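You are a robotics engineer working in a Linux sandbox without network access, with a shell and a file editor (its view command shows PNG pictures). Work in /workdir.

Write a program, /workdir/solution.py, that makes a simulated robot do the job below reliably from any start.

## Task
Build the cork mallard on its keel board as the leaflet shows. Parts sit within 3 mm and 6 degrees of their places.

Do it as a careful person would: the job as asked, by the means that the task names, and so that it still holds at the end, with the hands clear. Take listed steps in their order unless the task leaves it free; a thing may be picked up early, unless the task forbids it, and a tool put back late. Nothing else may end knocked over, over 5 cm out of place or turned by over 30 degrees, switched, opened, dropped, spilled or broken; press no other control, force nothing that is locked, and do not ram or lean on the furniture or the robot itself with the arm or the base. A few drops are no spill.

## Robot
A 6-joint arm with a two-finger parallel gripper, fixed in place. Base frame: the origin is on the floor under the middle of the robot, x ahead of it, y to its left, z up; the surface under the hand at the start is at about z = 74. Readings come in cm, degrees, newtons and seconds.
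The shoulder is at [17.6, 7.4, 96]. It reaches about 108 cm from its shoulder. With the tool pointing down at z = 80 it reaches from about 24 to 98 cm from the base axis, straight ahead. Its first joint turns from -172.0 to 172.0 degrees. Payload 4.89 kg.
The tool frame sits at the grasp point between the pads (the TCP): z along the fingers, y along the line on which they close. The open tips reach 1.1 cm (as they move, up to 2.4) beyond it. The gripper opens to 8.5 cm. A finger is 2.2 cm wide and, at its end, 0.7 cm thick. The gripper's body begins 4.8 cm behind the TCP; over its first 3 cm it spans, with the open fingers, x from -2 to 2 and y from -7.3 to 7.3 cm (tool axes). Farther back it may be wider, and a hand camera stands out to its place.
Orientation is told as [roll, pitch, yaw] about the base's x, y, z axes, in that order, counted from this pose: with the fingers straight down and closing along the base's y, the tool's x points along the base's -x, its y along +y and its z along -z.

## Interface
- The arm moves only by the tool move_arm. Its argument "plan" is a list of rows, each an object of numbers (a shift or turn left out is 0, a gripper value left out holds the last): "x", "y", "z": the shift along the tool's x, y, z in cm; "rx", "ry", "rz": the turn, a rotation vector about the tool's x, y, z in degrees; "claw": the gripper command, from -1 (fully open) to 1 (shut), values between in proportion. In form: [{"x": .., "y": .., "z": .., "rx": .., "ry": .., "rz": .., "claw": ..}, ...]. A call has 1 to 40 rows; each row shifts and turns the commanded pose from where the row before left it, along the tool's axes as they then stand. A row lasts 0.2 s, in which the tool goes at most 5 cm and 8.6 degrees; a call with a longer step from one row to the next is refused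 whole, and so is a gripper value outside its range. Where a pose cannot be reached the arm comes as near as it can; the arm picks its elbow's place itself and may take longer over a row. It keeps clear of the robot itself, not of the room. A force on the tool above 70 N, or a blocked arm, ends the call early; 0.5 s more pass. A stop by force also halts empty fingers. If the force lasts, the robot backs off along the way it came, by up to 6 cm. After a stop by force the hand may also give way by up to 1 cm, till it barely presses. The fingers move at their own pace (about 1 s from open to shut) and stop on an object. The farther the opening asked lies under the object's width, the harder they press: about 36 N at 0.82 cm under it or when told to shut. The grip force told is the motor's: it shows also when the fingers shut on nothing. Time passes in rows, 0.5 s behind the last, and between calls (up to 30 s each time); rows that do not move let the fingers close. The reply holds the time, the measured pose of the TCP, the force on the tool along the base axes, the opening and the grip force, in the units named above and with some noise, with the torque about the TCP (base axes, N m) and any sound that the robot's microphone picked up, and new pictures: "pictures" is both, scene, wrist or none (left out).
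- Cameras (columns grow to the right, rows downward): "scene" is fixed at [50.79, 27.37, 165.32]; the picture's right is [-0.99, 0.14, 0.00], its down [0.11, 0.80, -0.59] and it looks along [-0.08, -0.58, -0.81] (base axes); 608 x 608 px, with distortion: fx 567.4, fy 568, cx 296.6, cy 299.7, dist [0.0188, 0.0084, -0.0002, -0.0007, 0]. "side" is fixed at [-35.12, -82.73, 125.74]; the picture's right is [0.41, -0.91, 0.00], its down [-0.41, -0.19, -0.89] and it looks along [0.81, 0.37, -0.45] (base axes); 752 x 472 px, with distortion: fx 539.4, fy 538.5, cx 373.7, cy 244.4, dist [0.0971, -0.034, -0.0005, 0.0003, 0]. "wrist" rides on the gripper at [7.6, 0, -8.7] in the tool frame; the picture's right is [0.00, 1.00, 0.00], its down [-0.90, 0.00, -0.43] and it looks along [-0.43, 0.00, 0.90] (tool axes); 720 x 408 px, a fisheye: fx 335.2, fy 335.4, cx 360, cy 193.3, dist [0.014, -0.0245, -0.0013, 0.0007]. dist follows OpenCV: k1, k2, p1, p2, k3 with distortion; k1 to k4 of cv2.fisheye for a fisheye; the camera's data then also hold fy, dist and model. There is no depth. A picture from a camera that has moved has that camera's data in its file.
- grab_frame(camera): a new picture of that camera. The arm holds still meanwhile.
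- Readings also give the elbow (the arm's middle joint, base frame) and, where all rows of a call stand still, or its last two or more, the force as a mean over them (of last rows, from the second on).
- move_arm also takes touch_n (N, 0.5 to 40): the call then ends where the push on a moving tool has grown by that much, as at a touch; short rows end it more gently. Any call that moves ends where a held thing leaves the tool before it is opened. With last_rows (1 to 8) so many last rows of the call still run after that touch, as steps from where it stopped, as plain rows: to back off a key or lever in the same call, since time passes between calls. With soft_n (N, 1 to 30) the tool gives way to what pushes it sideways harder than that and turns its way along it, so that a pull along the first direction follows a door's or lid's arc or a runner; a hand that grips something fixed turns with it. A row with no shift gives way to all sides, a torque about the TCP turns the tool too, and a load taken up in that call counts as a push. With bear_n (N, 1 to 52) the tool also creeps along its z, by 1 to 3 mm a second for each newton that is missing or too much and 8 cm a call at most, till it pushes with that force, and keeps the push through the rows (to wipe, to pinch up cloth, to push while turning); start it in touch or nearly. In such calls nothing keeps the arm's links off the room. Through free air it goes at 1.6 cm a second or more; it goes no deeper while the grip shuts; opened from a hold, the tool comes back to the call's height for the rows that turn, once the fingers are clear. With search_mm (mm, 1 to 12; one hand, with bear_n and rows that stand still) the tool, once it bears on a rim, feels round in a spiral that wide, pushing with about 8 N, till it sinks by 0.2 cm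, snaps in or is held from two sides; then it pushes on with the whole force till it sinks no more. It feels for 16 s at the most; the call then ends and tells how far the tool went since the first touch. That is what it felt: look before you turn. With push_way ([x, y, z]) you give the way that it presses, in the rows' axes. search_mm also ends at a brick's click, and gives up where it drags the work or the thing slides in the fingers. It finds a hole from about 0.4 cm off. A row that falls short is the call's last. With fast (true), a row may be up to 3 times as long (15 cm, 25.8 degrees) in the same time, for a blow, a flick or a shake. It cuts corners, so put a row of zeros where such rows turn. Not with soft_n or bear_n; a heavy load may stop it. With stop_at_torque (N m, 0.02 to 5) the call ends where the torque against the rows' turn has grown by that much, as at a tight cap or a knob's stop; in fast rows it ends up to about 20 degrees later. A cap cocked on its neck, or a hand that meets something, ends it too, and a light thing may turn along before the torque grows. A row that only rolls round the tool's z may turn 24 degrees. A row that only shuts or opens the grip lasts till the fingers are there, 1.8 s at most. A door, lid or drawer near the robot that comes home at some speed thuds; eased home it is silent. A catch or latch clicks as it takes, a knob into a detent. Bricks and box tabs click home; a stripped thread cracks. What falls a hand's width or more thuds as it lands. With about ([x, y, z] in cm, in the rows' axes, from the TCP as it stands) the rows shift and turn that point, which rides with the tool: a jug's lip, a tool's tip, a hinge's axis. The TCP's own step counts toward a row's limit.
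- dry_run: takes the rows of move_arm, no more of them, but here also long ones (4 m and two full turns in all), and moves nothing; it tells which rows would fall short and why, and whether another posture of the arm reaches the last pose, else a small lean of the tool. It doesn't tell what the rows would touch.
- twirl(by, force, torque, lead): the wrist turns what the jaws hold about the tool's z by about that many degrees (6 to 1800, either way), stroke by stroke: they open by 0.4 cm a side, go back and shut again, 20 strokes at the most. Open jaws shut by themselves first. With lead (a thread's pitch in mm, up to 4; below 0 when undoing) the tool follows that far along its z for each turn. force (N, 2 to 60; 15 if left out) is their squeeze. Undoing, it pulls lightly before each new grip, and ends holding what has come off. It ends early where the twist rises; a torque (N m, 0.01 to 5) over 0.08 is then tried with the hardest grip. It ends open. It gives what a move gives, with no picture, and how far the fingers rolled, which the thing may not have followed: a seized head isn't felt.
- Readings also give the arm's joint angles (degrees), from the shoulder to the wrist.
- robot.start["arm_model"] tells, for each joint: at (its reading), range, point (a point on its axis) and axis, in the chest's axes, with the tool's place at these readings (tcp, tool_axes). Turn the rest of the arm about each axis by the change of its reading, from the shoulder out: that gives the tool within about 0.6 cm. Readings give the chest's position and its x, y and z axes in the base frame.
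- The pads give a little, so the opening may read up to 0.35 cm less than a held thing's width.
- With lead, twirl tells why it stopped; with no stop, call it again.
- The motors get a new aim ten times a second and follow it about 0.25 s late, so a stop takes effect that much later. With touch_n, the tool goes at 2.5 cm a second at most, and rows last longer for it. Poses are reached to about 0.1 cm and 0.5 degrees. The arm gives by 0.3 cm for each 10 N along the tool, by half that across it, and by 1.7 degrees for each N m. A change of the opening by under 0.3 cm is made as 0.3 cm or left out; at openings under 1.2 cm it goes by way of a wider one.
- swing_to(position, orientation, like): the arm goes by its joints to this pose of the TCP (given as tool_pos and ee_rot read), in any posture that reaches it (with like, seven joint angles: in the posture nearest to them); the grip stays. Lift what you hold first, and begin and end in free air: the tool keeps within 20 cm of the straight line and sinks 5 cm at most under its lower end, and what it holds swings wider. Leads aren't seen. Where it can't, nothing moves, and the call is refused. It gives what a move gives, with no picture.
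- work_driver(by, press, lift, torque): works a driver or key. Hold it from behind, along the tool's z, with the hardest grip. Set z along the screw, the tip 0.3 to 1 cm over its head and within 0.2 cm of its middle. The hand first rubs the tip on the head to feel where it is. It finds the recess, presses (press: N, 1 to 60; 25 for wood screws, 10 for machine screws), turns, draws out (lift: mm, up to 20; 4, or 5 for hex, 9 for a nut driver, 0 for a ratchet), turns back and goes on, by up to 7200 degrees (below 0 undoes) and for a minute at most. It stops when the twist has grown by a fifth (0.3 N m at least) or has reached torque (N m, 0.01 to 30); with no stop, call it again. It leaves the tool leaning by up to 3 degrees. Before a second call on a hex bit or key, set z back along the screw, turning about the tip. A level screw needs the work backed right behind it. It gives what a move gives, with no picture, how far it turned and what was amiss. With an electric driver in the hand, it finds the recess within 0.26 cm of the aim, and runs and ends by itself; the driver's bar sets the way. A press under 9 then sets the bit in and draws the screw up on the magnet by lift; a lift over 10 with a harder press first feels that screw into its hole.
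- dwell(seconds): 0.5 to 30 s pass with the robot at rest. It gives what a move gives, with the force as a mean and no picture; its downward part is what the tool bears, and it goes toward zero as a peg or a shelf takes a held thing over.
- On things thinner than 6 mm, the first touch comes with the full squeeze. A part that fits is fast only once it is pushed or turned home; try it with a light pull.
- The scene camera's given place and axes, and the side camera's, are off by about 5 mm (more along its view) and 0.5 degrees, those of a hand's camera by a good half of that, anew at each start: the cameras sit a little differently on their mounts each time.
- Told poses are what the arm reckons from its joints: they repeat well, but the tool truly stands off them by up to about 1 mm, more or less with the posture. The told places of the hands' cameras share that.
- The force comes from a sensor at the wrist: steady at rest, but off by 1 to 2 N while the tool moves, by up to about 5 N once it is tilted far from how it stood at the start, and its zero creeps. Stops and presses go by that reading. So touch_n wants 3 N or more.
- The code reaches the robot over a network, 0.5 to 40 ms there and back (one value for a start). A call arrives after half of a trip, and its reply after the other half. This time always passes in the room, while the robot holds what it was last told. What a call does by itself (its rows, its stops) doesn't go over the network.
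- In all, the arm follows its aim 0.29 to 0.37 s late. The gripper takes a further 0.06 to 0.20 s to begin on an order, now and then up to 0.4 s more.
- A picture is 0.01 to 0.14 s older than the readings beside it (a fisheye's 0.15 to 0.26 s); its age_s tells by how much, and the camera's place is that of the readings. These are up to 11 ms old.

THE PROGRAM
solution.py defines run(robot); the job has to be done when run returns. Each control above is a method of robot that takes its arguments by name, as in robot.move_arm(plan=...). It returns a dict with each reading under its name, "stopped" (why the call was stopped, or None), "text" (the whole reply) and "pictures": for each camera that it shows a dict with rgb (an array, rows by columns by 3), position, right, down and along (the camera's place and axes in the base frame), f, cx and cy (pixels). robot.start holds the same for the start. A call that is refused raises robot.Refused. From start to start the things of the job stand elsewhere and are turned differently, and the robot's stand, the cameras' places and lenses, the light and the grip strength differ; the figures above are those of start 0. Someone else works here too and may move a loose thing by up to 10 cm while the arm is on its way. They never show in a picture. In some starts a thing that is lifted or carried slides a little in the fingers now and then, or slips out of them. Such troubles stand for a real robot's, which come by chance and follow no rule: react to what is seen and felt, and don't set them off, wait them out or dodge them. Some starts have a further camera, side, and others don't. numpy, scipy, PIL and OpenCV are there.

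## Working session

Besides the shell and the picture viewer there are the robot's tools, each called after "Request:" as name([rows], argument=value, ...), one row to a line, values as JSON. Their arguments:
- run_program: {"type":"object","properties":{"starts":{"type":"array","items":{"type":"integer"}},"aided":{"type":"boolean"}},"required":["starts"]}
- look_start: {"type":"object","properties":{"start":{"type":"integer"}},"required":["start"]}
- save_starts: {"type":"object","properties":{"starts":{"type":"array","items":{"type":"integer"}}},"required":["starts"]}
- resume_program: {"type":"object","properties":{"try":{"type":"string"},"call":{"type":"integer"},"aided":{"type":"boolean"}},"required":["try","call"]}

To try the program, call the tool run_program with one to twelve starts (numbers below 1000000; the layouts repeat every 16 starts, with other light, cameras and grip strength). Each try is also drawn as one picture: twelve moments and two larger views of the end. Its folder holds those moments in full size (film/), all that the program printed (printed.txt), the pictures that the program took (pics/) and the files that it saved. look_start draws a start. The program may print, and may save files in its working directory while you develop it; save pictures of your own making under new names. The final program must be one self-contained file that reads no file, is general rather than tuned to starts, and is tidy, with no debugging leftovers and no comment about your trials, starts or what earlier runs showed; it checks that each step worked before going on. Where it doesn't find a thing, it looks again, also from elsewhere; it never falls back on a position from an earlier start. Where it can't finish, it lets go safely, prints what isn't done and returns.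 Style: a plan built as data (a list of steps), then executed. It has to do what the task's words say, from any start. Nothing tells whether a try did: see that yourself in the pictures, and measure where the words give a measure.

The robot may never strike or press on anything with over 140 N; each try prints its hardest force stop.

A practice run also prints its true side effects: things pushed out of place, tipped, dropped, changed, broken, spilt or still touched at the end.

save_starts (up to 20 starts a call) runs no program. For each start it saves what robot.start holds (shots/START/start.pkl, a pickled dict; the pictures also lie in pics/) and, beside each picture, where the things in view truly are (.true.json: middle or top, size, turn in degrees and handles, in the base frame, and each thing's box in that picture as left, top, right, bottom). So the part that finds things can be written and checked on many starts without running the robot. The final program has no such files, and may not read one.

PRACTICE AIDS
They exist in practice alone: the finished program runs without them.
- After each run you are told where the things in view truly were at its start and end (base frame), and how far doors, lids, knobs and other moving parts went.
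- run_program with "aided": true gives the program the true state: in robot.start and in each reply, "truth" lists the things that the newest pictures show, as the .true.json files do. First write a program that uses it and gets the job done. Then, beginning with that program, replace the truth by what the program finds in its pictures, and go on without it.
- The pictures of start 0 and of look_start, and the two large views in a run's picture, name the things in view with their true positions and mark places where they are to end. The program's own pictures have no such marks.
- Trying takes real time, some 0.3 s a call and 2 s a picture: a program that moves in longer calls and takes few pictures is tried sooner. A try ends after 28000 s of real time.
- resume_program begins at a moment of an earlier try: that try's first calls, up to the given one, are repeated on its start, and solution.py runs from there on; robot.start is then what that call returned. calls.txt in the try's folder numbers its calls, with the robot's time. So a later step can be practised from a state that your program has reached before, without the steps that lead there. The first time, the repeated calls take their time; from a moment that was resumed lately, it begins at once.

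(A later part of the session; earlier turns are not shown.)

```bash
cd /workdir && wc -l src/*.py && cat src/a_vision.py
```

```text
  468 src/a_vision.py
  200 src/b_parts.py
  143 src/d_find.py
  134 src/e_arm.py
  128 src/f_bench.py
   31 src/g_plan.py
  250 src/h_build.py
 1354 total
"""Builds the cork mallard on its keel board, part by part as the leaflet shows.

The parts are known by their shapes and colours. Each is found in the hand camera's pictures, gripped, measured
in the fingers, eased onto its pins and checked where it sits. Lengths are in cm, angles in degrees.
"""
import itertools
from dataclasses import dataclass
from functools import cached_property
from typing import NamedTuple

import cv2
import numpy as np
from scipy.spatial import ConvexHull, KDTree
from scipy.spatial.transform import Rotation

# ---------------------------------------------------------------- poses (4 x 4 matrices)

EX, EY, EZ = np.eye(3)
inverse = np.linalg.inv


def pose(at=(0, 0, 0), turn=(0, 0, 0)):
    """A pose from a position and a rotation vector; many poses from arrays of them."""
    at, turn = np.broadcast_arrays(at, turn)
    result = np.zeros(at.shape[:-1] + (4, 4))
    rotation = Rotation.from_rotvec(np.array(turn, float).reshape(-1, 3), degrees=True)
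    result[..., :3, :3] = rotation.as_matrix().reshape(at.shape + (3,))
    result[..., :3, 3] = at
    result[..., 3, 3] = 1
    return result


def flat(x, y, z, yaw=0.0):
    return pose((x, y, z), (0, 0, yaw))


def spins(angles, axis=EZ):
    return pose(turn=np.outer(angles, axis))


def apply(frame, points):
    return np.asarray(points, float) @ frame[:3, :3].T + frame[:3, 3]


def apply_each(frames, points):
    return points @ np.swapaxes(frames[..., :3, :3], -1, -2) + frames[..., None, :3, 3]


def shifted(frame, by):
    return pose(by) @ frame


def turn_of(frame):
    return Rotation.from_matrix(frame[:3, :3]).as_rotvec(degrees=True)


def yaw_of(frame):
    return np.degrees(np.arctan2(frame[1, 0], frame[0, 0]))


def wrap(angle):
    return (angle + 180) % 360 - 180


def unit(vectors):
    vectors = np.asarray(vectors, float)
    return vectors / np.maximum(np.linalg.norm(vectors, axis=-1, keepdims=True), 1e-12)


def norm(vector):
    return float(np.linalg.norm(vector))


def angle_between(first, last):
    return np.degrees(np.arccos(np.clip(np.sum(unit(first) * unit(last), -1), -1, 1)))


def turn_between(first, last):
    """The rotation vector of the shortest turn from one direction to the other."""
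    return unit(np.cross(first, last)) * angle_between(first, last)


# ---------------------------------------------------------------- shapes

# How the colour changes across an edge: this mix of red, green and blue falls going outward.
LIGHT = (0.6, 0.4, 0.0)
SHADE = (-0.5, -0.5, 0.0)
WARM = (0.9, 0.0, -0.9)
ANY = (0.0, 0.0, 0.0)


class Solid:
    """A convex body; its outline, and its sharp upper edges if 'crease' is set, show in pictures."""

    def __init__(self, points, outline=None, crease=None, keep=None):
        self.points = np.asarray(points, float)
        hull = ConvexHull(self.points)
        self.triangles = self.points[hull.simplices]
        self.planes = np.unique(hull.equations.round(5), axis=0)
        face, corner = np.nonzero(hull.neighbors > np.arange(len(hull.neighbors))[:, None])
        ends = np.stack([hull.simplices[face, (corner + k) % 3] for k in (1, 2)], 1)
        normals = np.stack([hull.equations[face, :3], hull.equations[hull.neighbors[face, corner], :3]], 1)
        normals = np.where(normals[:, :1, 2:] >= normals[:, 1:, 2:], normals, normals[:, ::-1])
        used = np.sum(normals[:, 0] * normals[:, 1], 1) < 0.99999
        if keep:
            used &= keep(self.points[ends].mean(1))
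        self.ends, self.normals = ends[used], normals[used]
        self.outline, self.crease = outline, crease

    @cached_property
    def skin(self):
        """Points spread over the surface."""
        first, second, third = np.swapaxes(self.triangles, 0, 1)
        areas = np.linalg.norm(np.cross(second - first, third - first), axis=1) / 2
        chance = np.random.default_rng(0)
        count = int(min(6 * areas.sum(), 3000))
        chosen = self.triangles[chance.choice(len(areas), count, p=areas / areas.sum())]
        return np.concatenate([self.points, np.sum(chosen * chance.dirichlet((1, 1, 1), count)[..., None], 1)])

    def holds(self, points, margin=0.0):
        return (points @ self.planes[:, :3].T + self.planes[:, 3]).max(1) < margin

    def covers(self, eye, points):
        """Which of the points lie behind this body, seen from the eye."""
        height = self.planes[:, :3] @ eye + self.planes[:, 3] + 0.01
        rate = (points - eye) @ self.planes[:, :3].T
        share = -height / np.where(np.abs(rate) < 1e-9, 1e-9, rate)
        enter = np.where(rate < 0, share, 0).max(1)
        leave = np.where(rate >= 0, share, 1).min(1)
        return enter < np.minimum(leave, 1)


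class Rim:
    """The mouth of a hole (or a marking) on a flat face, listed anticlockwise about the face's normal."""

    def __init__(self, points, outline=LIGHT, crease=LIGHT, face=EZ, closed=True):
        self.points = np.asarray(points, float)
        index = np.arange(len(self.points) - (not closed))
        self.ends = np.stack([index, (index + 1) % len(self.points)], 1)
        walls = unit(np.cross(face, self.points[self.ends[:, 1]] - self.points[self.ends[:, 0]]))
        self.normals = np.stack([np.broadcast_to(face, walls.shape), walls], 1)
        self.outline, self.crease = outline, crease


class Shape:
    """Solids and rims; 'hollow' is a solid that is cut out of the others."""

    def __init__(self, *pieces, hollow=None):
        self.pieces, self.hollow = pieces, hollow
        self.solids = [piece for piece in pieces if isinstance(piece, Solid)]
        points = np.concatenate([solid.points for solid in self.solids])
        self.low, self.high = points.min(0), points.max(0)
        self.middle = (self.low + self.high) / 2
        self.radius = norm(self.high - self.middle)
        ways = np.random.default_rng(0).normal(size=(3, 150)) / (self.high - self.low)[:, None]
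        self.corners = points[np.unique((points @ ways).argmax(0))]

    @cached_property
    def skin(self):
        points = np.concatenate([solid.skin for solid in self.solids])
        return points[~self.hollow.holds(points)] if self.hollow else points

    def edges(self, eye, spacing):
        """Points on the edges that show from the eye: place, direction, way out and tone, three numbers each."""
        found = [np.zeros((0, 12))]
        for piece in self.pieces:
            first, last = piece.points[piece.ends[:, 0]], piece.points[piece.ends[:, 1]]
            sight = unit(eye - (first + last) / 2)
            facing = np.sum(piece.normals * sight[:, None], 2)
            shows = facing > 0
            outline = shows[:, 0] & ~shows[:, 1] if isinstance(piece, Rim) else shows[:, 0] != shows[:, 1]
            sharp = np.sum(piece.normals[:, 0] * piece.normals[:, 1], 1) < 0.6
            crease = shows.all(1) & sharp & (facing[:, 1] > 0.03)
            for chosen, tone in ((outline, piece.outline), (crease, piece.crease)):
                index = np.nonzero(chosen)[0]
                if tone is None or not len(index):
                    continue
                run = last[index] - first[index]
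                length = np.linalg.norm(np.cross(run, sight[index]), axis=1) / spacing
                total = np.cumsum(length)
                marks = np.arange(0.5, total[-1])
                which = np.searchsorted(total, marks)
                share = 1 - (total[which] - marks) / length[which]
                index, run = index[which], run[which]
                place = first[index] + share[:, None] * run
                upper, lower = piece.normals[index, 0], piece.normals[index, 1]
                across = unit(np.cross(run, sight[index]))
                out = upper + lower if chosen is outline else lower - upper
                across *= np.sign(np.sum(across * out, 1))[:, None]
                seen = np.ones(len(place), bool)
                for solid in self.solids:
                    if solid is not piece and not (isinstance(piece, Rim) and solid is self.solids[0]):
                        seen &= ~solid.covers(eye, place + 0.06 * across)
                found.append(np.column_stack([place, unit(run), across, np.tile(tone, (len(place), 1))])[seen])
        return np.concatenate(found)


def at_height(outline, z):
    return np.column_stack([outline, np.full(len(outline), z)])


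def stack(*layers):
    return np.concatenate([at_height(outline, z) for outline, z in layers])


def circle(radius, x=0.0, count=32):
    angle = np.arange(count) * 2 * np.pi / count
    return np.column_stack([x + radius * np.cos(angle), radius * np.sin(angle)])


def oblong(half_x, half_y, x=0.0, corner=0.0):
    if not corner:
        return np.array([(half_x, -half_y), (half_x, half_y), (-half_x, half_y), (-half_x, -half_y)]) + (x, 0)
    half = np.array([(half_x - corner, -half_y), (half_x, corner - half_y),
                     (half_x, half_y - corner), (half_x - corner, half_y)])
    return np.concatenate([half, -half]) + (x, 0)


def egg(x, half_length, half_width, count=64):
    angle = (np.arange(count) + 0.5) * 2 * np.pi / count
    along, across = (np.sign(wave) * np.abs(wave) ** (1 / 1.2) for wave in (np.cos(angle), np.sin(angle)))
    return np.column_stack([x + half_length * along, half_width * across * (1 + 0.12 * along)])


def ball(middle, radius, count=5):
    lift = (np.arange(count) + 0.5) * np.pi / count
    return np.asarray(middle) + radius * stack(*[(circle(np.sin(a), count=2 * count), np.cos(a)) for a in lift])


def lattice(xs, ys, zs):
    return np.array(list(itertools.product(xs, ys, zs)), float)


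def block(low, high):
    return lattice(*zip(low, high))


# ---------------------------------------------------------------- the hand

FULL_OPENING = 8.5
DOWN = pose(turn=(0, 180, 0))


def hand_at(x, y, z, heading):
    """The tool pointing down; its camera looks along the heading."""
    return flat(x, y, z, heading) @ DOWN


def tip_reach(opening):
    """How far the fingertips stand beyond the TCP; they swing on 5.7 cm links."""
    return 5.7 * np.sqrt(1 - (opening / 11.4 - 0.104) ** 2) - 3.27


def backed_off(tool, distance):
    return tool @ pose((0, 0, -distance))


def behind_tips(tips, opening):
    """The tool's pose when its fingertips stand at 'tips'."""
    return backed_off(tips, tip_reach(opening))


def hand_blocks(opening):
    """The fingers and the palm as boxes (low and high corners) in the tool frame."""
    tip, half = tip_reach(opening), opening / 2
    blocks = [((-2.0, -7.3, -8.0), (2.0, 7.3, -4.8))]
    for side in (-1, 1):
        for depth, inner, outer, top, bottom in ((1.1, half, half + 0.8, tip - 3.9, tip),
                                                 (0.8, half, half + 1.5, tip - 3.9, tip - 1.9),
                                                 (1.9, half + 0.2, half + 3.2, -4.8, tip - 3.7)):
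            near, far = sorted((side * inner, side * outer))
            blocks.append(((-depth, near, top), (depth, far, bottom)))
    return np.array(blocks)


# The gripper's body, its camera and its plug, with some room to spare.
HAND_REAR = np.array([((-4.8, -4.8, -22.0), (4.8, 4.8, -8.0)), ((0.0, -3.0, -13.0), (10.8, 3.0, -7.4)),
                      ((-6.8, -3.0, -14.0), (0.0, 3.0, -7.5))])


# ---------------------------------------------------------------- pictures

# Colours as logarithms: brightness, red over blue, green over both; counted from those of the blue table top.
TABLE_COLOUR = (4.67, -0.31, 0.05)
PALETTE = {"table": [(0, 0, 0), (-0.6, 0, 0)], "grey": [(0.05, 0.32, -0.05)], "white": [(0.75, 0.42, -0.02)],
           "pale": [(0.62, 0.74, 0.02)], "tan": [(0.22, 1.0, 0.065)], "brown": [(-0.42, 0.88, 0.005)],
           "wood": [(-0.4, 1.45, 0.2), (-1.1, 1.9, 0.38), (-0.85, 1.55, 0)], "black": [(-1.6, 0.3, 0)],
           "green": [(-0.72, -0.2, 0.7), (-1.4, -0.45, 0.9)],
           "yellow": [(0.2, 1.5, 0.36), (0.1, 1.9, 0.53), (-0.2, 2.45, 0.8)]}
# How far a colour, in other light, passes for another.
PASSES_FOR = {"tan": {"pale": 0.6, "wood": 0.5, "brown": 0.2}, "pale": {"white": 0.7, "tan": 0.5},
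              "brown": {"wood": 0.6, "black": 0.4}, "white": {"pale": 0.4, "grey": 0.3}, "yellow": {"wood": 0.2}}
UNSEEN = len(PALETTE)


def likeness(colour):
    """For each label of a picture, how well it goes with the colour."""
    return np.array([1.0 if label == colour else PASSES_FOR.get(colour, {}).get(label, 0.0)
                     for label in [*PALETTE, None]])


class View:
    """One picture with its lens and the told place of its camera."""

    def __init__(self, picture, tool=None, opening=None):
        self.rgb = cv2.GaussianBlur(np.asarray(picture["rgb"], np.float32), (0, 0), 0.6)
        self.focal = np.array([picture["f"], picture.get("fy", picture["f"])], float)
        self.centre = np.array([picture["cx"], picture["cy"]], float)
        self.dist = np.append(np.asarray(picture.get("dist", ()), float), np.zeros(5))[:5]
        self.fisheye = picture.get("model") == "fisheye"
        self.told = pose(picture["position"])
        axes = np.column_stack([picture["right"], picture["down"], picture["along"]])
        self.told[:3, :3] = Rotation.from_matrix(axes).as_matrix()
        self.tool = tool
        self.hand = [] if tool is None else [Solid(block(low - 0.12, high + 0.12)) for low, high in hand_blocks(opening)]

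    def camera(self, mount):
        """The camera's pose; 'mount' corrects how the hand camera sits on the gripper."""
        return self.told if self.tool is None else self.told @ pose(mount[:3], mount[3:])

    def pixels(self, points):
        """Where points, given in the camera's frame, show."""
        k = self.dist
        if self.fisheye:
            radius = np.maximum(np.hypot(points[..., :1], points[..., 1:2]), 1e-9)
            angle = np.minimum(np.arctan2(radius, points[..., 2:]), 1.4)
            bent = angle * np.polyval([k[3], k[2], k[1], k[0], 1], angle ** 2)
            return points[..., :2] * (bent / radius) * self.focal + self.centre
        depth = np.maximum(points[..., 2], 1e-3)
        x, y = (np.clip(points[..., axis] / depth, -1.2, 1.2) for axis in (0, 1))
        square = x * x + y * y
        gain = np.polyval([k[4], k[1], k[0], 1], square)
        return np.stack([x * gain + 2 * k[2] * x * y + k[3] * (square + 2 * x * x),
                         y * gain + 2 * k[3] * x * y + k[2] * (square + 2 * y * y)], -1) * self.focal + self.centre

    def inside(self, pixels):
        height, width = self.rgb.shape[:2]
        within = ((pixels > 2) & (pixels < (width - 3, height - 3))).all(-1)
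        if self.fisheye:
            within &= np.linalg.norm(pixels - self.centre, axis=-1) < width / 2 - 10
        return within

    @cached_property
    def labels(self):
        """For each pixel the nearest colour of the palette."""
        logs = np.log(self.rgb + 8) @ np.array([(1 / 3, 1, -0.5), (1 / 3, 0, 1), (1 / 3, -1, -0.5)], np.float32)
        samples, table = logs[::4, ::4].reshape(-1, 3), np.array(TABLE_COLOUR)
        for share in (1.0, 0.6, 0.4):
            near = (np.abs(samples - table) < share * np.array([0.9, 0.3, 0.15])).all(1)
            if near.mean() > 0.01:
                table = np.median(samples[near], 0)
        scale = np.array([0.35, 0.12, 0.1])
        numbers = np.array([number for number, shades in enumerate(PALETTE.values()) for _ in shades])
        shades = np.concatenate(list(PALETTE.values())) / scale
        labels = numbers[((logs - table) / scale @ shades.T - np.sum(shades ** 2, 1) / 2).argmax(-1)]
        rows, columns = np.indices(labels.shape)
        return np.where(self.inside(np.stack([columns, rows], -1)), labels, UNSEEN).astype(np.uint8)

    def colours(self, pixels):
        grid = pixels.astype(np.float32)
        return cv2.remap(self.rgb, grid[..., 0], grid[..., 1], cv2.INTER_LINEAR, borderMode=cv2.BORDER_REPLICATE)

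    def find_edges(self, pixels, outward, tones, reach):
        """Along each outward direction, the distance (pixels) to the likeliest edge, and its contrast."""
        steps = np.arange(-np.ceil(2 * reach) - 3, np.ceil(2 * reach) + 4) / 2
        sideways = outward[:, ::-1] * (1, -1)
        line = pixels[:, None] + steps[None, :, None] * outward[:, None]
        profile = sum(self.colours(line + shift * sideways[:, None]) for shift in (-1.0, 0.0, 1.0)) / 3
        fall = profile[:, :-4] + profile[:, 1:-3] - profile[:, 3:-1] - profile[:, 4:]
        contrast = np.where(tones.any(1)[:, None], np.sum(fall * tones[:, None], 2),
                            0.6 * np.linalg.norm(fall, axis=2)) / 2
        before, middle, after = contrast[:, :-2], contrast[:, 1:-1], contrast[:, 2:]
        steps = steps[3:-3]
        merit = np.sqrt(np.maximum(middle, 0)) * np.exp(-0.7 * (steps / reach) ** 2)
        merit *= (middle >= before) & (middle > after)
        rows, best = np.arange(len(pixels)), merit.argmax(1)
        before, middle, after = before[rows, best], middle[rows, best], after[rows, best]
        fine = 0.25 * (before - after) / np.minimum(before - 2 * middle + after, -1e-6)
        return steps[best] + np.clip(fine, -0.25, 0.25), np.where(merit[rows, best] > 0, middle, 0)


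class Match(NamedTuple):
    """Points of a shape's edges, the pixels where the picture has these edges, and how plain they are there."""
    view: View
    points: np.ndarray
    pixels: np.ndarray
    outward: np.ndarray
    offset: np.ndarray
    weight: np.ndarray


def match_edges(view, mount, shape, place, reach, screens):
    """Pair the edges of the shape at 'place' with those in the picture; None if too little shows."""
    camera = view.camera(mount)
    to_camera = inverse(camera) @ place
    eye = inverse(to_camera)[:3, 3]
    edges = shape.edges(eye, 3 * norm(eye - shape.middle) / view.focal[0])
    pixels = view.pixels(apply(to_camera, edges[:, :3]))
    seen = view.inside(pixels)
    for solids, where in [(view.hand, view.tool)] + [(thing.kind.shape.solids, thing.place) for thing in screens]:
        for solid in solids:
            back = inverse(where) @ place
            seen[seen] = ~solid.covers(apply(back, eye), apply(back, edges[seen, :3]))
    if seen.sum() < 8:
        return None
    edges, pixels = edges[seen], pixels[seen]
    along, across = (view.pixels(apply(to_camera, edges[:, :3] + 0.01 * edges[:, k:k + 3])) - pixels for k in (3, 6))
    outward = unit(along[:, ::-1] * (1, -1))
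    outward *= np.sign(np.sum(outward * across, 1))[:, None]
    offset, contrast = view.find_edges(pixels, outward, edges[:, 9:], reach)
    return Match(view, edges[:, :3], pixels + offset[:, None] * outward, outward, offset,
                 np.clip((contrast - 2) / 10, 0, 1))


def settle(misses, weight, values, spread, scale):
    """Robust Gauss-Newton steps; 'spread' is how far each value is expected to lie from zero."""
    free = np.nonzero(spread > 0)[0]
    values = np.array(values, float)
    miss = misses(values)
    slopes = np.column_stack([(misses(values + 0.01 * np.eye(len(values))[k]) - miss) / 0.01 for k in free])
    prior = 1 / spread[free] ** 2
    for _ in range(3):
        trust = weight / (1 + (miss / scale) ** 2) ** 2 / max(1.0, scale) ** 2
        stiffness = slopes.T @ (trust[:, None] * slopes) + np.diag(prior)
        step = -np.linalg.solve(stiffness, slopes.T @ (trust * miss) + prior * values[free])
        values[free] += step
        miss = miss + slopes @ step
    return values


class Fit(NamedTuple):
    place: np.ndarray
    score: float
    mount: np.ndarray


def fit_shape(shape, place, views, mount, spread, pivot=None, screens=(), reaches=(8, 5, 3, 2, 2), mount_spread=0.0):
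    """Move the shape from 'place' till its edges lie on those in the views.

    'spread' tells how freely it shifts and turns in the axes of 'pivot' (its own, if left out), and 'reaches'
    how many pixels away edges are sought in each round. The score is the share of its edges that were found.
    """
    pivot = place if pivot is None else pivot
    own = inverse(pivot) @ place
    spread = np.concatenate([spread, np.full(6, mount_spread)])
    values = np.zeros(12)

    def state(trial):
        return pivot @ pose(trial[:3], trial[3:6]) @ own, mount + trial[6:]

    def match_all(reach):
        now, mounted = state(values)
        return [match for view in views if (match := match_edges(view, mounted, shape, now, reach, screens))]

    def misses(trial):
        now, mounted = state(trial)
        return np.concatenate([
            np.sum((match.view.pixels(apply(inverse(match.view.camera(mounted)) @ now, match.points)) - match.pixels)
                   * match.outward, 1) for match in matches])

    for reach in reaches:
        matches = match_all(reach)
        if matches:
            weight = np.concatenate([match.weight for match in matches])
            values = settle(misses, weight, values, spread, max(0.7, reach / 2.5))
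    found = [np.minimum(2 * match.weight, 1) * np.exp(-0.5 * match.offset ** 2) for match in match_all(3)]
    now, mounted = state(values)
    return Fit(now, float(np.concatenate(found + [np.zeros(4)]).mean()), mounted)
```

```bash
cd /workdir && cat src/b_parts.py src/d_find.py
```

```text
# ---------------------------------------------------------------- the kit

# Each part has x toward the duck's breast, z up and its underside at z = 0; the keel board has its top there.
POST_X, DOWEL_X, PEG_XS = 8.0, -8.0, (2.4, -2.6)
POST_TOP, DOWEL_TOP, PEG_TOP = 8.55, 6.06, 1.75
KEEL_HEIGHT = 4.2


def pin(outline, x, height):
    slim = outline * (1 - 0.13 / np.abs(outline).max())
    return stack((outline + (x, 0), 0), (outline + (x, 0), height - 0.17), (slim + (x, 0), height))


def keel_shape():
    board = stack((egg(0.2, 12.27, 5.3), 0), (egg(0.2, 11.87, 5.0), -0.6))
    return Shape(Solid(board, LIGHT, LIGHT, keep=lambda at: at[:, 2] > -0.01),
                 Solid(pin(oblong(0.69, 0.69), POST_X, POST_TOP), ANY),
                 Solid(pin(circle(0.5), DOWEL_X, DOWEL_TOP), ANY),
                 *[Solid(pin(circle(0.4), x, PEG_TOP), SHADE) for x in PEG_XS])


def cradle_shape():
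    return Shape(Solid(block((-11.5, -5.5, -KEEL_HEIGHT), (11.5, 5.5, 0.7 - KEEL_HEIGHT))),
                 Solid(block((-10.5, -4, -KEEL_HEIGHT), (10.5, 4, -0.6))))


def on_card(xs, heights, behind=0.0):
    """Points of the leaflet, which leans back on its stand."""
    return np.array([(x, 0.573 * (z - 0.55) + behind, z) for x in xs for z in heights])


def leaflet_shape():
    return Shape(Solid(np.concatenate([on_card((-21, 21), (0.55, 26.64), behind) for behind in (0, 0.1)]), (0.6, 0, 0)))


def stand_shape():
    return Shape(*[Solid(np.concatenate([on_card((x, x + 10.5), (0.55, 26.64)), lattice((x, x + 10.5), (0, 19.5), [0])]))
                   for x in (-21, -10.5, 0, 10.5)])


def ring_shape(top, bottom, height, tone, notched=False):
    cavity = oblong(5.7, 2.8, 0.1, 1.4)
    pieces = [Solid(stack((top, height), (bottom, 0)), ANY, tone,
                    keep=lambda at: (at[:, 2] < 0.01) | (at[:, 0] > -9.5) | (not notched)),
              Rim(at_height(oblong(0.757, 0.757, POST_X), height)),
              Rim(at_height(circle(0.55, DOWEL_X), 0.76 if notched else height)),
              Rim(at_height(cavity, height), WARM)]
    if notched:
        pieces.append(Rim(at_height([(-10, -1.87), (-6.2, -1.87), (-6.2, 1.87), (-10, 1.87)], height), closed=False))
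    return Shape(*pieces, hollow=Solid(stack((cavity, -1), (cavity, 3))))


def back_shape():
    shelf = egg(-0.28, 10.21, 4.18)
    ridge = [(x, side * half, z) for side in (-1, 1) for x, half, z in
             ((2.4, 1.1, 2.0), (1.5, 1.1, 3.5), (-4.5, 1.1, 3.5), (-4.5, 1.1, 2.0), (-8.8, 0.3, 3.3), (-8.0, 0.45, 2.0))]
    return Shape(Solid(stack((egg(0.2, 11.41, 4.91), 0), (shelf, 0.94)), ANY, keep=lambda at: at[:, 2] < 0.01),
                 Rim(at_height(oblong(0.75, 0.75, POST_X), 0.94)),
                 Rim(at_height(shelf[np.r_[10:-12:-1]], 0.94), closed=False),
                 Solid(ridge))


def tail_shape():
    half = np.array([(1.61, 1.8), (-5.18, 1.8), (-6.48, 1.55), (-7.4, 1.0), (-7.79, 0.4)])
    outline = np.concatenate([half, half[::-1] * (1, -1)])
    return Shape(Solid(stack((outline, 0), (outline, 1.0)), LIGHT, LIGHT), Rim(at_height(circle(0.545), 1.0)),
                 Solid(block((-5.7, -0.36, 1.0), (-3.8, 0.36, 3.0))))


def disc_shape(radius, height, hole, tone):
    return Shape(Solid(stack((circle(radius), 0), (circle(radius), height)), tone, LIGHT), Rim(at_height(hole, height)))


def head_shape():
    along = np.concatenate([np.sin(np.linspace(-1.5, 0, 10)), np.linspace(0.13, 0.89, 7)])
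    skull = stack(*[(circle((1 - abs(x) ** 2.2) ** (1 / 2.2), count=28), x) for x in along])
    socket = np.column_stack([np.full(4, 3.42), oblong(0.64, 0.42) + (0, 3.445)])
    return Shape(Solid(skull[:, [2, 0, 1]] * (2.9, 2.03, 2.15) + (0.84, 0, 3.81), ANY),
                 Solid(stack((circle(1.85), 0), (circle(1.7), 3.0)), ANY, keep=lambda at: at[:, 2] < 2.5),
                 Rim(socket, (0, 1.5, 0), (0, 1.5, 0), EX),
                 *[Solid(ball((1.925, side * 1.72, 4.49), 0.27), (0.3, -1.2, 0)) for side in (-1, 1)])


def bill_shape():
    sections = ((0, 1.0, 1.82), (2.0, 1.06, 1.09), (3.37, 0.99, 0.65), (3.93, 0.51, 0.47))
    body = [(x, side * (half - cut), z) for x, half, top in sections for side in (-1, 1)
            for z, cut in ((0.12, 0.08), (0.2, 0), (top - 0.08, 0), (top, 0.08))]
    tenon = [(x, side * (0.6 - cut), 0.876 + level * (0.38 - cut)) for x, cut in ((0, 0), (-1.38, 0), (-1.5, 0.12))
             for side in (-1, 1) for level in (-1, 1)]
    return Shape(Solid(body, (1, 0, -0.4)), Solid(tenon, (1, 0, -0.4), LIGHT, keep=lambda at: at[:, 0] < -0.01))


class Grip(NamedTuple):
    """A line on which the fingers can close: the tool's axes at its middle, the part's width along it, and how
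    far the fingertips go past it."""
    frame: np.ndarray
    width: float
    depth: float


def grips(spots, width, depth, headings=(180, 0)):
    return [Grip(hand_at(*spot, heading), width, depth) for spot in spots for heading in headings]


@dataclass(eq=False)
class Kind:
    name: str
    shape: Shape
    colours: dict = None  # points of the part by the colour that shows there, its main colour first
    grips: list = ()  # those by which it is fitted
    spare_grips: list = ()  # those by which it is only moved or set upright
    turns: tuple = (0,)  # turns about z that leave it the same
    doubts: tuple = (0, 180)  # turns about z that only its edges tell apart
    topples: tuple = ()  # its directions that can point down after a fall
    rights_from: float = 0.0  # let go at this tilt, it still falls flat

    @cached_property
    def marks(self):
        return np.concatenate(list(self.colours.values()))

    @cached_property
    def credits(self):
        return np.array([likeness(colour) for colour, points in self.colours.items() for _ in points])

    def lying_on(self, down):
        """The pose with that direction of the part down, its lowest point at z = 0 and its middle over the origin."""
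        turned = pose(turn=turn_between(down, -EZ))
        middle = apply(turned, self.shape.middle)
        return shifted(turned, (-middle[0], -middle[1], -apply(turned, self.shape.skin)[:, 2].min()))


def ring(name, colour, shape, wall, width, grip_x):
    top = np.concatenate([egg(0.1, shape.high[0] - 2.3, wall + 0.1, 24), oblong(6.5, 1.8)])
    return Kind(name, shape, {colour: at_height(top, 1.75), "table": lattice((-3, 0, 3), (-0.8, 0.8), [0.9])},
                [grip for x, heading in ((grip_x, 180), (-grip_x, 0))
                 for grip in grips([(x, wall, 1.0), (x, -wall, 1.0)], width, 0.7, [heading])],
                grips([(x, side * (wall + 0.025 * x - 0.1), 1.0) for x in (-3, 3) for side in (-1, 1)], width, 0.7))


KEEL = Kind("keel board", keel_shape(), {"pale": stack((egg(0.2, 11.3, 4.6, 24), 0), (egg(0.2, 5.5, 2, 8), 0))})
CRADLE = Kind("cradle", cradle_shape())
LEAFLET = Kind("leaflet", leaflet_shape(),
               {"white": on_card((-20.5, -19, -15, -9, -3, 3, 9, 15, 19, 20.5), (1.1, 2.5, 6, 11, 18, 25)),
                "table": np.concatenate([lattice(np.linspace(-24, 24, 13), (-1.5, -3), [0.55]),
                                         on_card((-25, -22.5, 22.5, 25), (0.55, 2, 4, 6))])}, doubts=(0,))
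STAND = Kind("leaflet's stand", stand_shape())
WEIGHT = Kind("ballast weight", disc_shape(1.7, 1.38, circle(0.45), ANY),
              {"grey": stack((circle(1.3, count=10), 1.2), (circle(1.2, count=6), 0.4))},
              grips([(0, 0, 0.75)], 3.4, 0.5, [0]), turns=tuple(range(0, 360, 15)), doubts=(0,),
              topples=[EY], rights_from=45)
TAN_RING = ring("tan cork ring", "tan", ring_shape(egg(0.2, 12.99, 5.6), egg(0, 12.2, 5.25), 1.8, WARM), 4.2, 2.8, 0)
DARK_RING = ring("dark cork ring", "brown", ring_shape(egg(0.18, 12.77, 5.51), egg(0.2, 12.95, 5.6), 1.75, ANY),
                 4.2, 2.8, 0.5)
NOTCHED_RING = ring("notched cork ring", "tan",
                    ring_shape(egg(0.05, 11.51, 4.9), egg(0.17, 12.92, 5.48), 1.75, WARM, True), 4.05, 2.6, 0.5)
TAIL = Kind("tail board", tail_shape(),
            {"white": np.concatenate([lattice((1.2, -1, -3, -5.5), (-1.35, 1.35), (0.3, 0.8)),
                                      lattice((-1.6, -7.1), (-0.4, 0.4), [0.6])])},
            grips([(-4.9, 0, 0.6)], 3.6, 0.4),
            grips([(x, 0, 0.6) for x in (0.3, -2.5)], 3.6, 0.4)
            + [Grip(pose((-1.8, y, 0.5), (side * 90, 0, 0)), 1.0, 0.6) for y in (-0.8, 0.8) for side in (-1, 1)],
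            topples=[EY, -EY, (0, 0.81, 0.58), (0, -0.81, 0.58), (0.35, 0, 0.94)], rights_from=45)
BACK = Kind("cork back", back_shape(),
            {"brown": stack((egg(0, 10.4, 4.1, 24)[5:-5], 0.6), (egg(-1, 5, 1.8, 8), 1.5)),
             "tan": lattice((6.3, 7.2, 8.2), (-1.6, 1.6), [0.94])},
            grips([(0.3, 0, 2.9)], 2.45, 0.6, [180]) + grips([(-0.5, 0, 2.9)], 2.45, 0.6, [0]),
            grips([(-2.5, 0, 2.9)], 2.45, 0.6))
COLLAR = Kind("neck collar", disc_shape(1.96, 0.92, oblong(0.755, 0.755), LIGHT),
              {"white": stack((circle(1.55, count=12), 0.7), (circle(1.5, count=6), 0.25))},
              grips([(0, 0, 0.55)], 3.92, 0.35, [0]), grips([(0, 0, 0.55)], 3.92, 0.35, (22, 45, 68)),
              turns=(0, 90, 180, 270), doubts=(0, 30, 60), topples=[EY, EX + EY], rights_from=45)
HEAD = Kind("mallard head", head_shape(),
            {"green": stack((circle(1.45, count=8), 0.35), (circle(1.4, count=4), 1.6), (egg(0.7, 2.3, 1.6, 8), 3.8),
                            (circle(0.9, 0.8, 4), 5.3))},
            grips([(1.0, 0, 3.8)], 3.95, 1.2), grips([(0.68, 0, 3.8)], 5.48, 1.0, (90, 270)),
            topples=[(0, 1, -0.05), (0, -1, -0.05), (1, 0, -0.56), EX, -EX], rights_from=8)
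BILL = Kind("bill", bill_shape(),
            {"yellow": np.concatenate([lattice([0.35], (-0.65, 0.65), (0.45, 1.4)), lattice([1.7], (-0.7, 0.7), (0.4, 0.9)),
                                       lattice([3.1], (-0.65, 0.65), [0.4]), [(3.6, 0, 0.3), (1, 0, 0.8), (2.4, 0, 0.5)]]),
             "pale": lattice([-1.1], (-0.25, 0.25), [0.88])},
            grips([(1.6, 0, 0.75)], 2.1, 0.45), grips([(1.2, 0, 0.55)], 5.43, 0.5, (90, 270)),
            topples=[EY, -EY, (0.33, 0, 0.94)], rights_from=25)


@dataclass(eq=False)
class Thing:
    """Something of that kind at a place; 'quality' tells how well the pictures bear it out."""
    kind: Kind
    place: np.ndarray
    quality: float = 0.0

    @property
    def middle(self):
        return apply(self.place, self.kind.shape.middle)

    @property
    def tilt(self):
        return angle_between(self.place[:3, 2], EZ)


# ---------------------------------------------------------------- finding things

CELL = 0.75
MAP = np.stack(np.meshgrid(*[np.arange(-125, 125, CELL)] * 2, indexing="ij"), -1)


def distances_from(cells):
    return cv2.distanceTransform((~cells).astype(np.uint8), cv2.DIST_L2, 5) * CELL


def cells_of(points):
    cells = np.zeros(MAP.shape[:2], bool)
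    cells[tuple(np.clip(np.round((points[:, :2] - MAP[0, 0]) / CELL).astype(int), 0, len(MAP) - 1).T)] = True
    return cells


def cells_near(point, radius):
    return np.linalg.norm(MAP - point[:2], axis=-1) < radius


class Sight:
    """The colours of a view, less what the hand and the screening things hide."""

    def __init__(self, view, mount, screens):
        self.view = view
        self.eye = view.camera(mount)[:3, 3]
        self.to_camera = inverse(view.camera(mount))
        self.ceiling = np.zeros(view.labels.shape, np.float32)
        bodies = [apply(thing.place, solid.skin) for thing in screens for solid in thing.kind.shape.solids]
        bodies += [apply(view.tool, solid.skin) for solid in view.hand]
        for body in sorted(bodies, key=lambda points: points[:, 2].max()):
            outline = cv2.convexHull(view.pixels(apply(self.to_camera, body)).round().astype(np.int32))
            cv2.fillConvexPoly(self.ceiling, outline, body[:, 2].max())

    def labels_at(self, points):
        pixels = self.view.pixels(apply(self.to_camera, points)) + 0.5
        columns, rows = (np.clip(pixels[..., axis].astype(int), 0, self.ceiling.shape[1 - axis] - 1) for axis in (0, 1))
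        return np.where(points[..., 2] > self.ceiling[rows, columns], self.view.labels[rows, columns], UNSEEN)


class Finder:
    """Seeks things in a set of views: by their colours first, then by their edges."""

    def __init__(self, views, mount, screens=()):
        self.views, self.mount, self.screens = views, mount, screens
        self.sights = [Sight(view, mount, screens) for view in views]
        self.chance = np.random.default_rng(0)

    def colour_map(self, colour, cells, z):
        """For the given cells of the map, in what share of the views that colour shows there at height z."""
        labels = np.array([sight.labels_at(at_height(MAP[cells], z)) for sight in self.sights])
        shares = np.zeros(cells.shape, np.float32)
        shares[cells] = likeness(colour)[labels].sum(0) / np.maximum((labels != UNSEEN).sum(0), 1)
        return shares

    def table_cells(self, z):
        """The cells of the map that lie on the table top."""
        blue = (self.colour_map("table", np.ones(MAP.shape[:2], bool), z) > 0.6).astype(np.uint8)
        count, patches, sizes, _ = cv2.connectedComponentsWithStats(cv2.morphologyEx(blue, cv2.MORPH_OPEN, np.ones((3, 3))))
        cells = np.zeros_like(blue)
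        if count > 1:
            largest = patches == 1 + sizes[1:, cv2.CC_STAT_AREA].argmax()
            cv2.fillConvexPoly(cells, cv2.convexHull(cv2.findNonZero(largest.astype(np.uint8))), 1)
        return cells > 0

    def colour_fit(self, kind, places):
        """For each place, how well the part shows in its colours there with other colours round it."""
        shape, count = kind.shape, len(kind.marks)
        marks, corners = apply_each(places, kind.marks), apply_each(places, shape.corners)
        right, seen, spilt, beside = np.zeros((4, len(places)))
        for sight in self.sights:
            labels = sight.labels_at(marks)
            right += kind.credits[np.arange(count), labels].sum(1)
            seen += (labels != UNSEEN).sum(1)
            line = unit(marks.mean(1) - sight.eye)
            sideways = unit(np.cross(line, EX))
            ways = circle(1, count=14) @ np.stack([sideways, np.cross(line, sideways)], 1)
            outmost = np.take_along_axis(corners, (ways @ np.swapaxes(corners, 1, 2)).argmax(2)[..., None], 1)
            labels = sight.labels_at(outmost + (0.35 + 0.04 * shape.radius) * ways)
            spilt += kind.credits[0, labels].sum(1)
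            beside += (labels != UNSEEN).sum(1)
        return right / np.maximum(seen + 2, 0.75 * count) * (1 - 0.7 * (spilt + 0.5) / (beside + 1))

    def seeds(self, kind, cells, level):
        """Spots at that level where the part's main colour gathers."""
        size = int(min((kind.shape.high - kind.shape.low)[:2]) / CELL) | 1
        shares = cv2.blur(self.colour_map(next(iter(kind.colours)), cells, level + kind.marks[:, 2].mean()
                                          - kind.shape.low[2]), (size, size))
        stride = 1 + size // 9
        shares, spots = (shares * cells)[::stride, ::stride].ravel(), MAP[::stride, ::stride].reshape(-1, 2)
        best = np.argsort(-shares)[:900]
        return at_height(spots[best[shares[best] > 0.25]], level)

    def climb(self, kind, places, free):
        """Nudge the places, keeping the best each time, till the colours fit; 'free' lets them tilt and rise."""
        scale = np.array([1, 1, free, 0, 0, 0]) * (0.35 + 0.05 * kind.shape.radius) + np.array([0, 0, 0, free, free, 1]) * 7
        for share in (1.0, 1.0, 0.8, 0.6, 0.4, 0.25):
            copies = np.repeat(places, 16 if free else 10, 0)
            nudges = self.chance.normal(size=(len(copies), 6)) * scale * share
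            middles = apply_each(copies, kind.shape.middle[None])[:, 0]
            places = np.concatenate([places, pose(middles + nudges[:, :3], nudges[:, 3:]) @ pose(-middles) @ copies])
            places = places[np.argsort(-self.colour_fit(kind, places))[:8]]
        return places[0]

    def refine(self, kind, place, spread):
        """The thing as its edges put it, moving from 'place' about its middle."""
        fit = fit_shape(kind.shape, place, self.views, self.mount, spread, pose(apply(place, kind.shape.middle)), self.screens)
        return Thing(kind, fit.place, fit.score * float(self.colour_fit(kind, fit.place[None])[0]) ** 0.5)

    def close_in(self, kind, places, free):
        """What the best of these rough places leads to, turned each way that its colours leave in doubt."""
        start = self.climb(kind, places, free)
        middle = apply(start, kind.shape.middle)
        things = [self.refine(kind, shifted(spin, middle) @ shifted(start, -middle),
                              (1, 1, 0.5, 8, 8, 8) if free else (1, 1, 0, 0, 0, 8)) for spin in spins(kind.doubts)]
        return [Thing(kind, thing.place, thing.quality * (0.92 if free else 1)) for thing in things]

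    def search(self, kind, levels, free=False, most=3):
        """The likeliest finds of a kind, best first. 'levels' pairs heights with the cells where a thing may lie
        at that height; unless 'free' is set, it stands upright."""
        seeds = np.concatenate([self.seeds(kind, cells, level) for level, cells in levels])
        rests = [kind.lying_on(down) for down in [-EZ, *(kind.topples if free else ())]]
        if not len(seeds):
            return []
        if len(seeds) > 250:
            rough = np.max([self.colour_fit(kind, pose(seeds) @ spin @ rests[0]) for spin in spins(range(0, 360, 45))], 0)
            seeds = seeds[np.argsort(-rough)[:250]]
        places = np.array([[pose(seeds) @ spin @ rest for spin in spins(range(0, 360, 15))] for rest in rests])
        scores = np.array([[self.colour_fit(kind, row) for row in rows] for rows in places])
        floor = max(0.2, 0.55 * scores.max())
        finds = []
        while len(finds) < most and scores.max() > floor:
            near = np.linalg.norm(seeds - seeds[scores.max((0, 1)).argmax()], axis=1) < 1.5 + 0.4 * kind.shape.radius
            local = scores[:, :, near].reshape(len(rests), -1)
            trials = []
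            for rest in np.argsort(-local.max(1))[:4]:
                best = places[rest][:, near].reshape(-1, 4, 4)[np.argsort(-local[rest])[:16]]
                trials += self.close_in(kind, best, False) + (self.close_in(kind, best, True) if free else [])
            finds.append(max(trials, key=lambda thing: thing.quality))
            scores[:, :, near] = 0
        return sorted(finds, key=lambda thing: -thing.quality)
```

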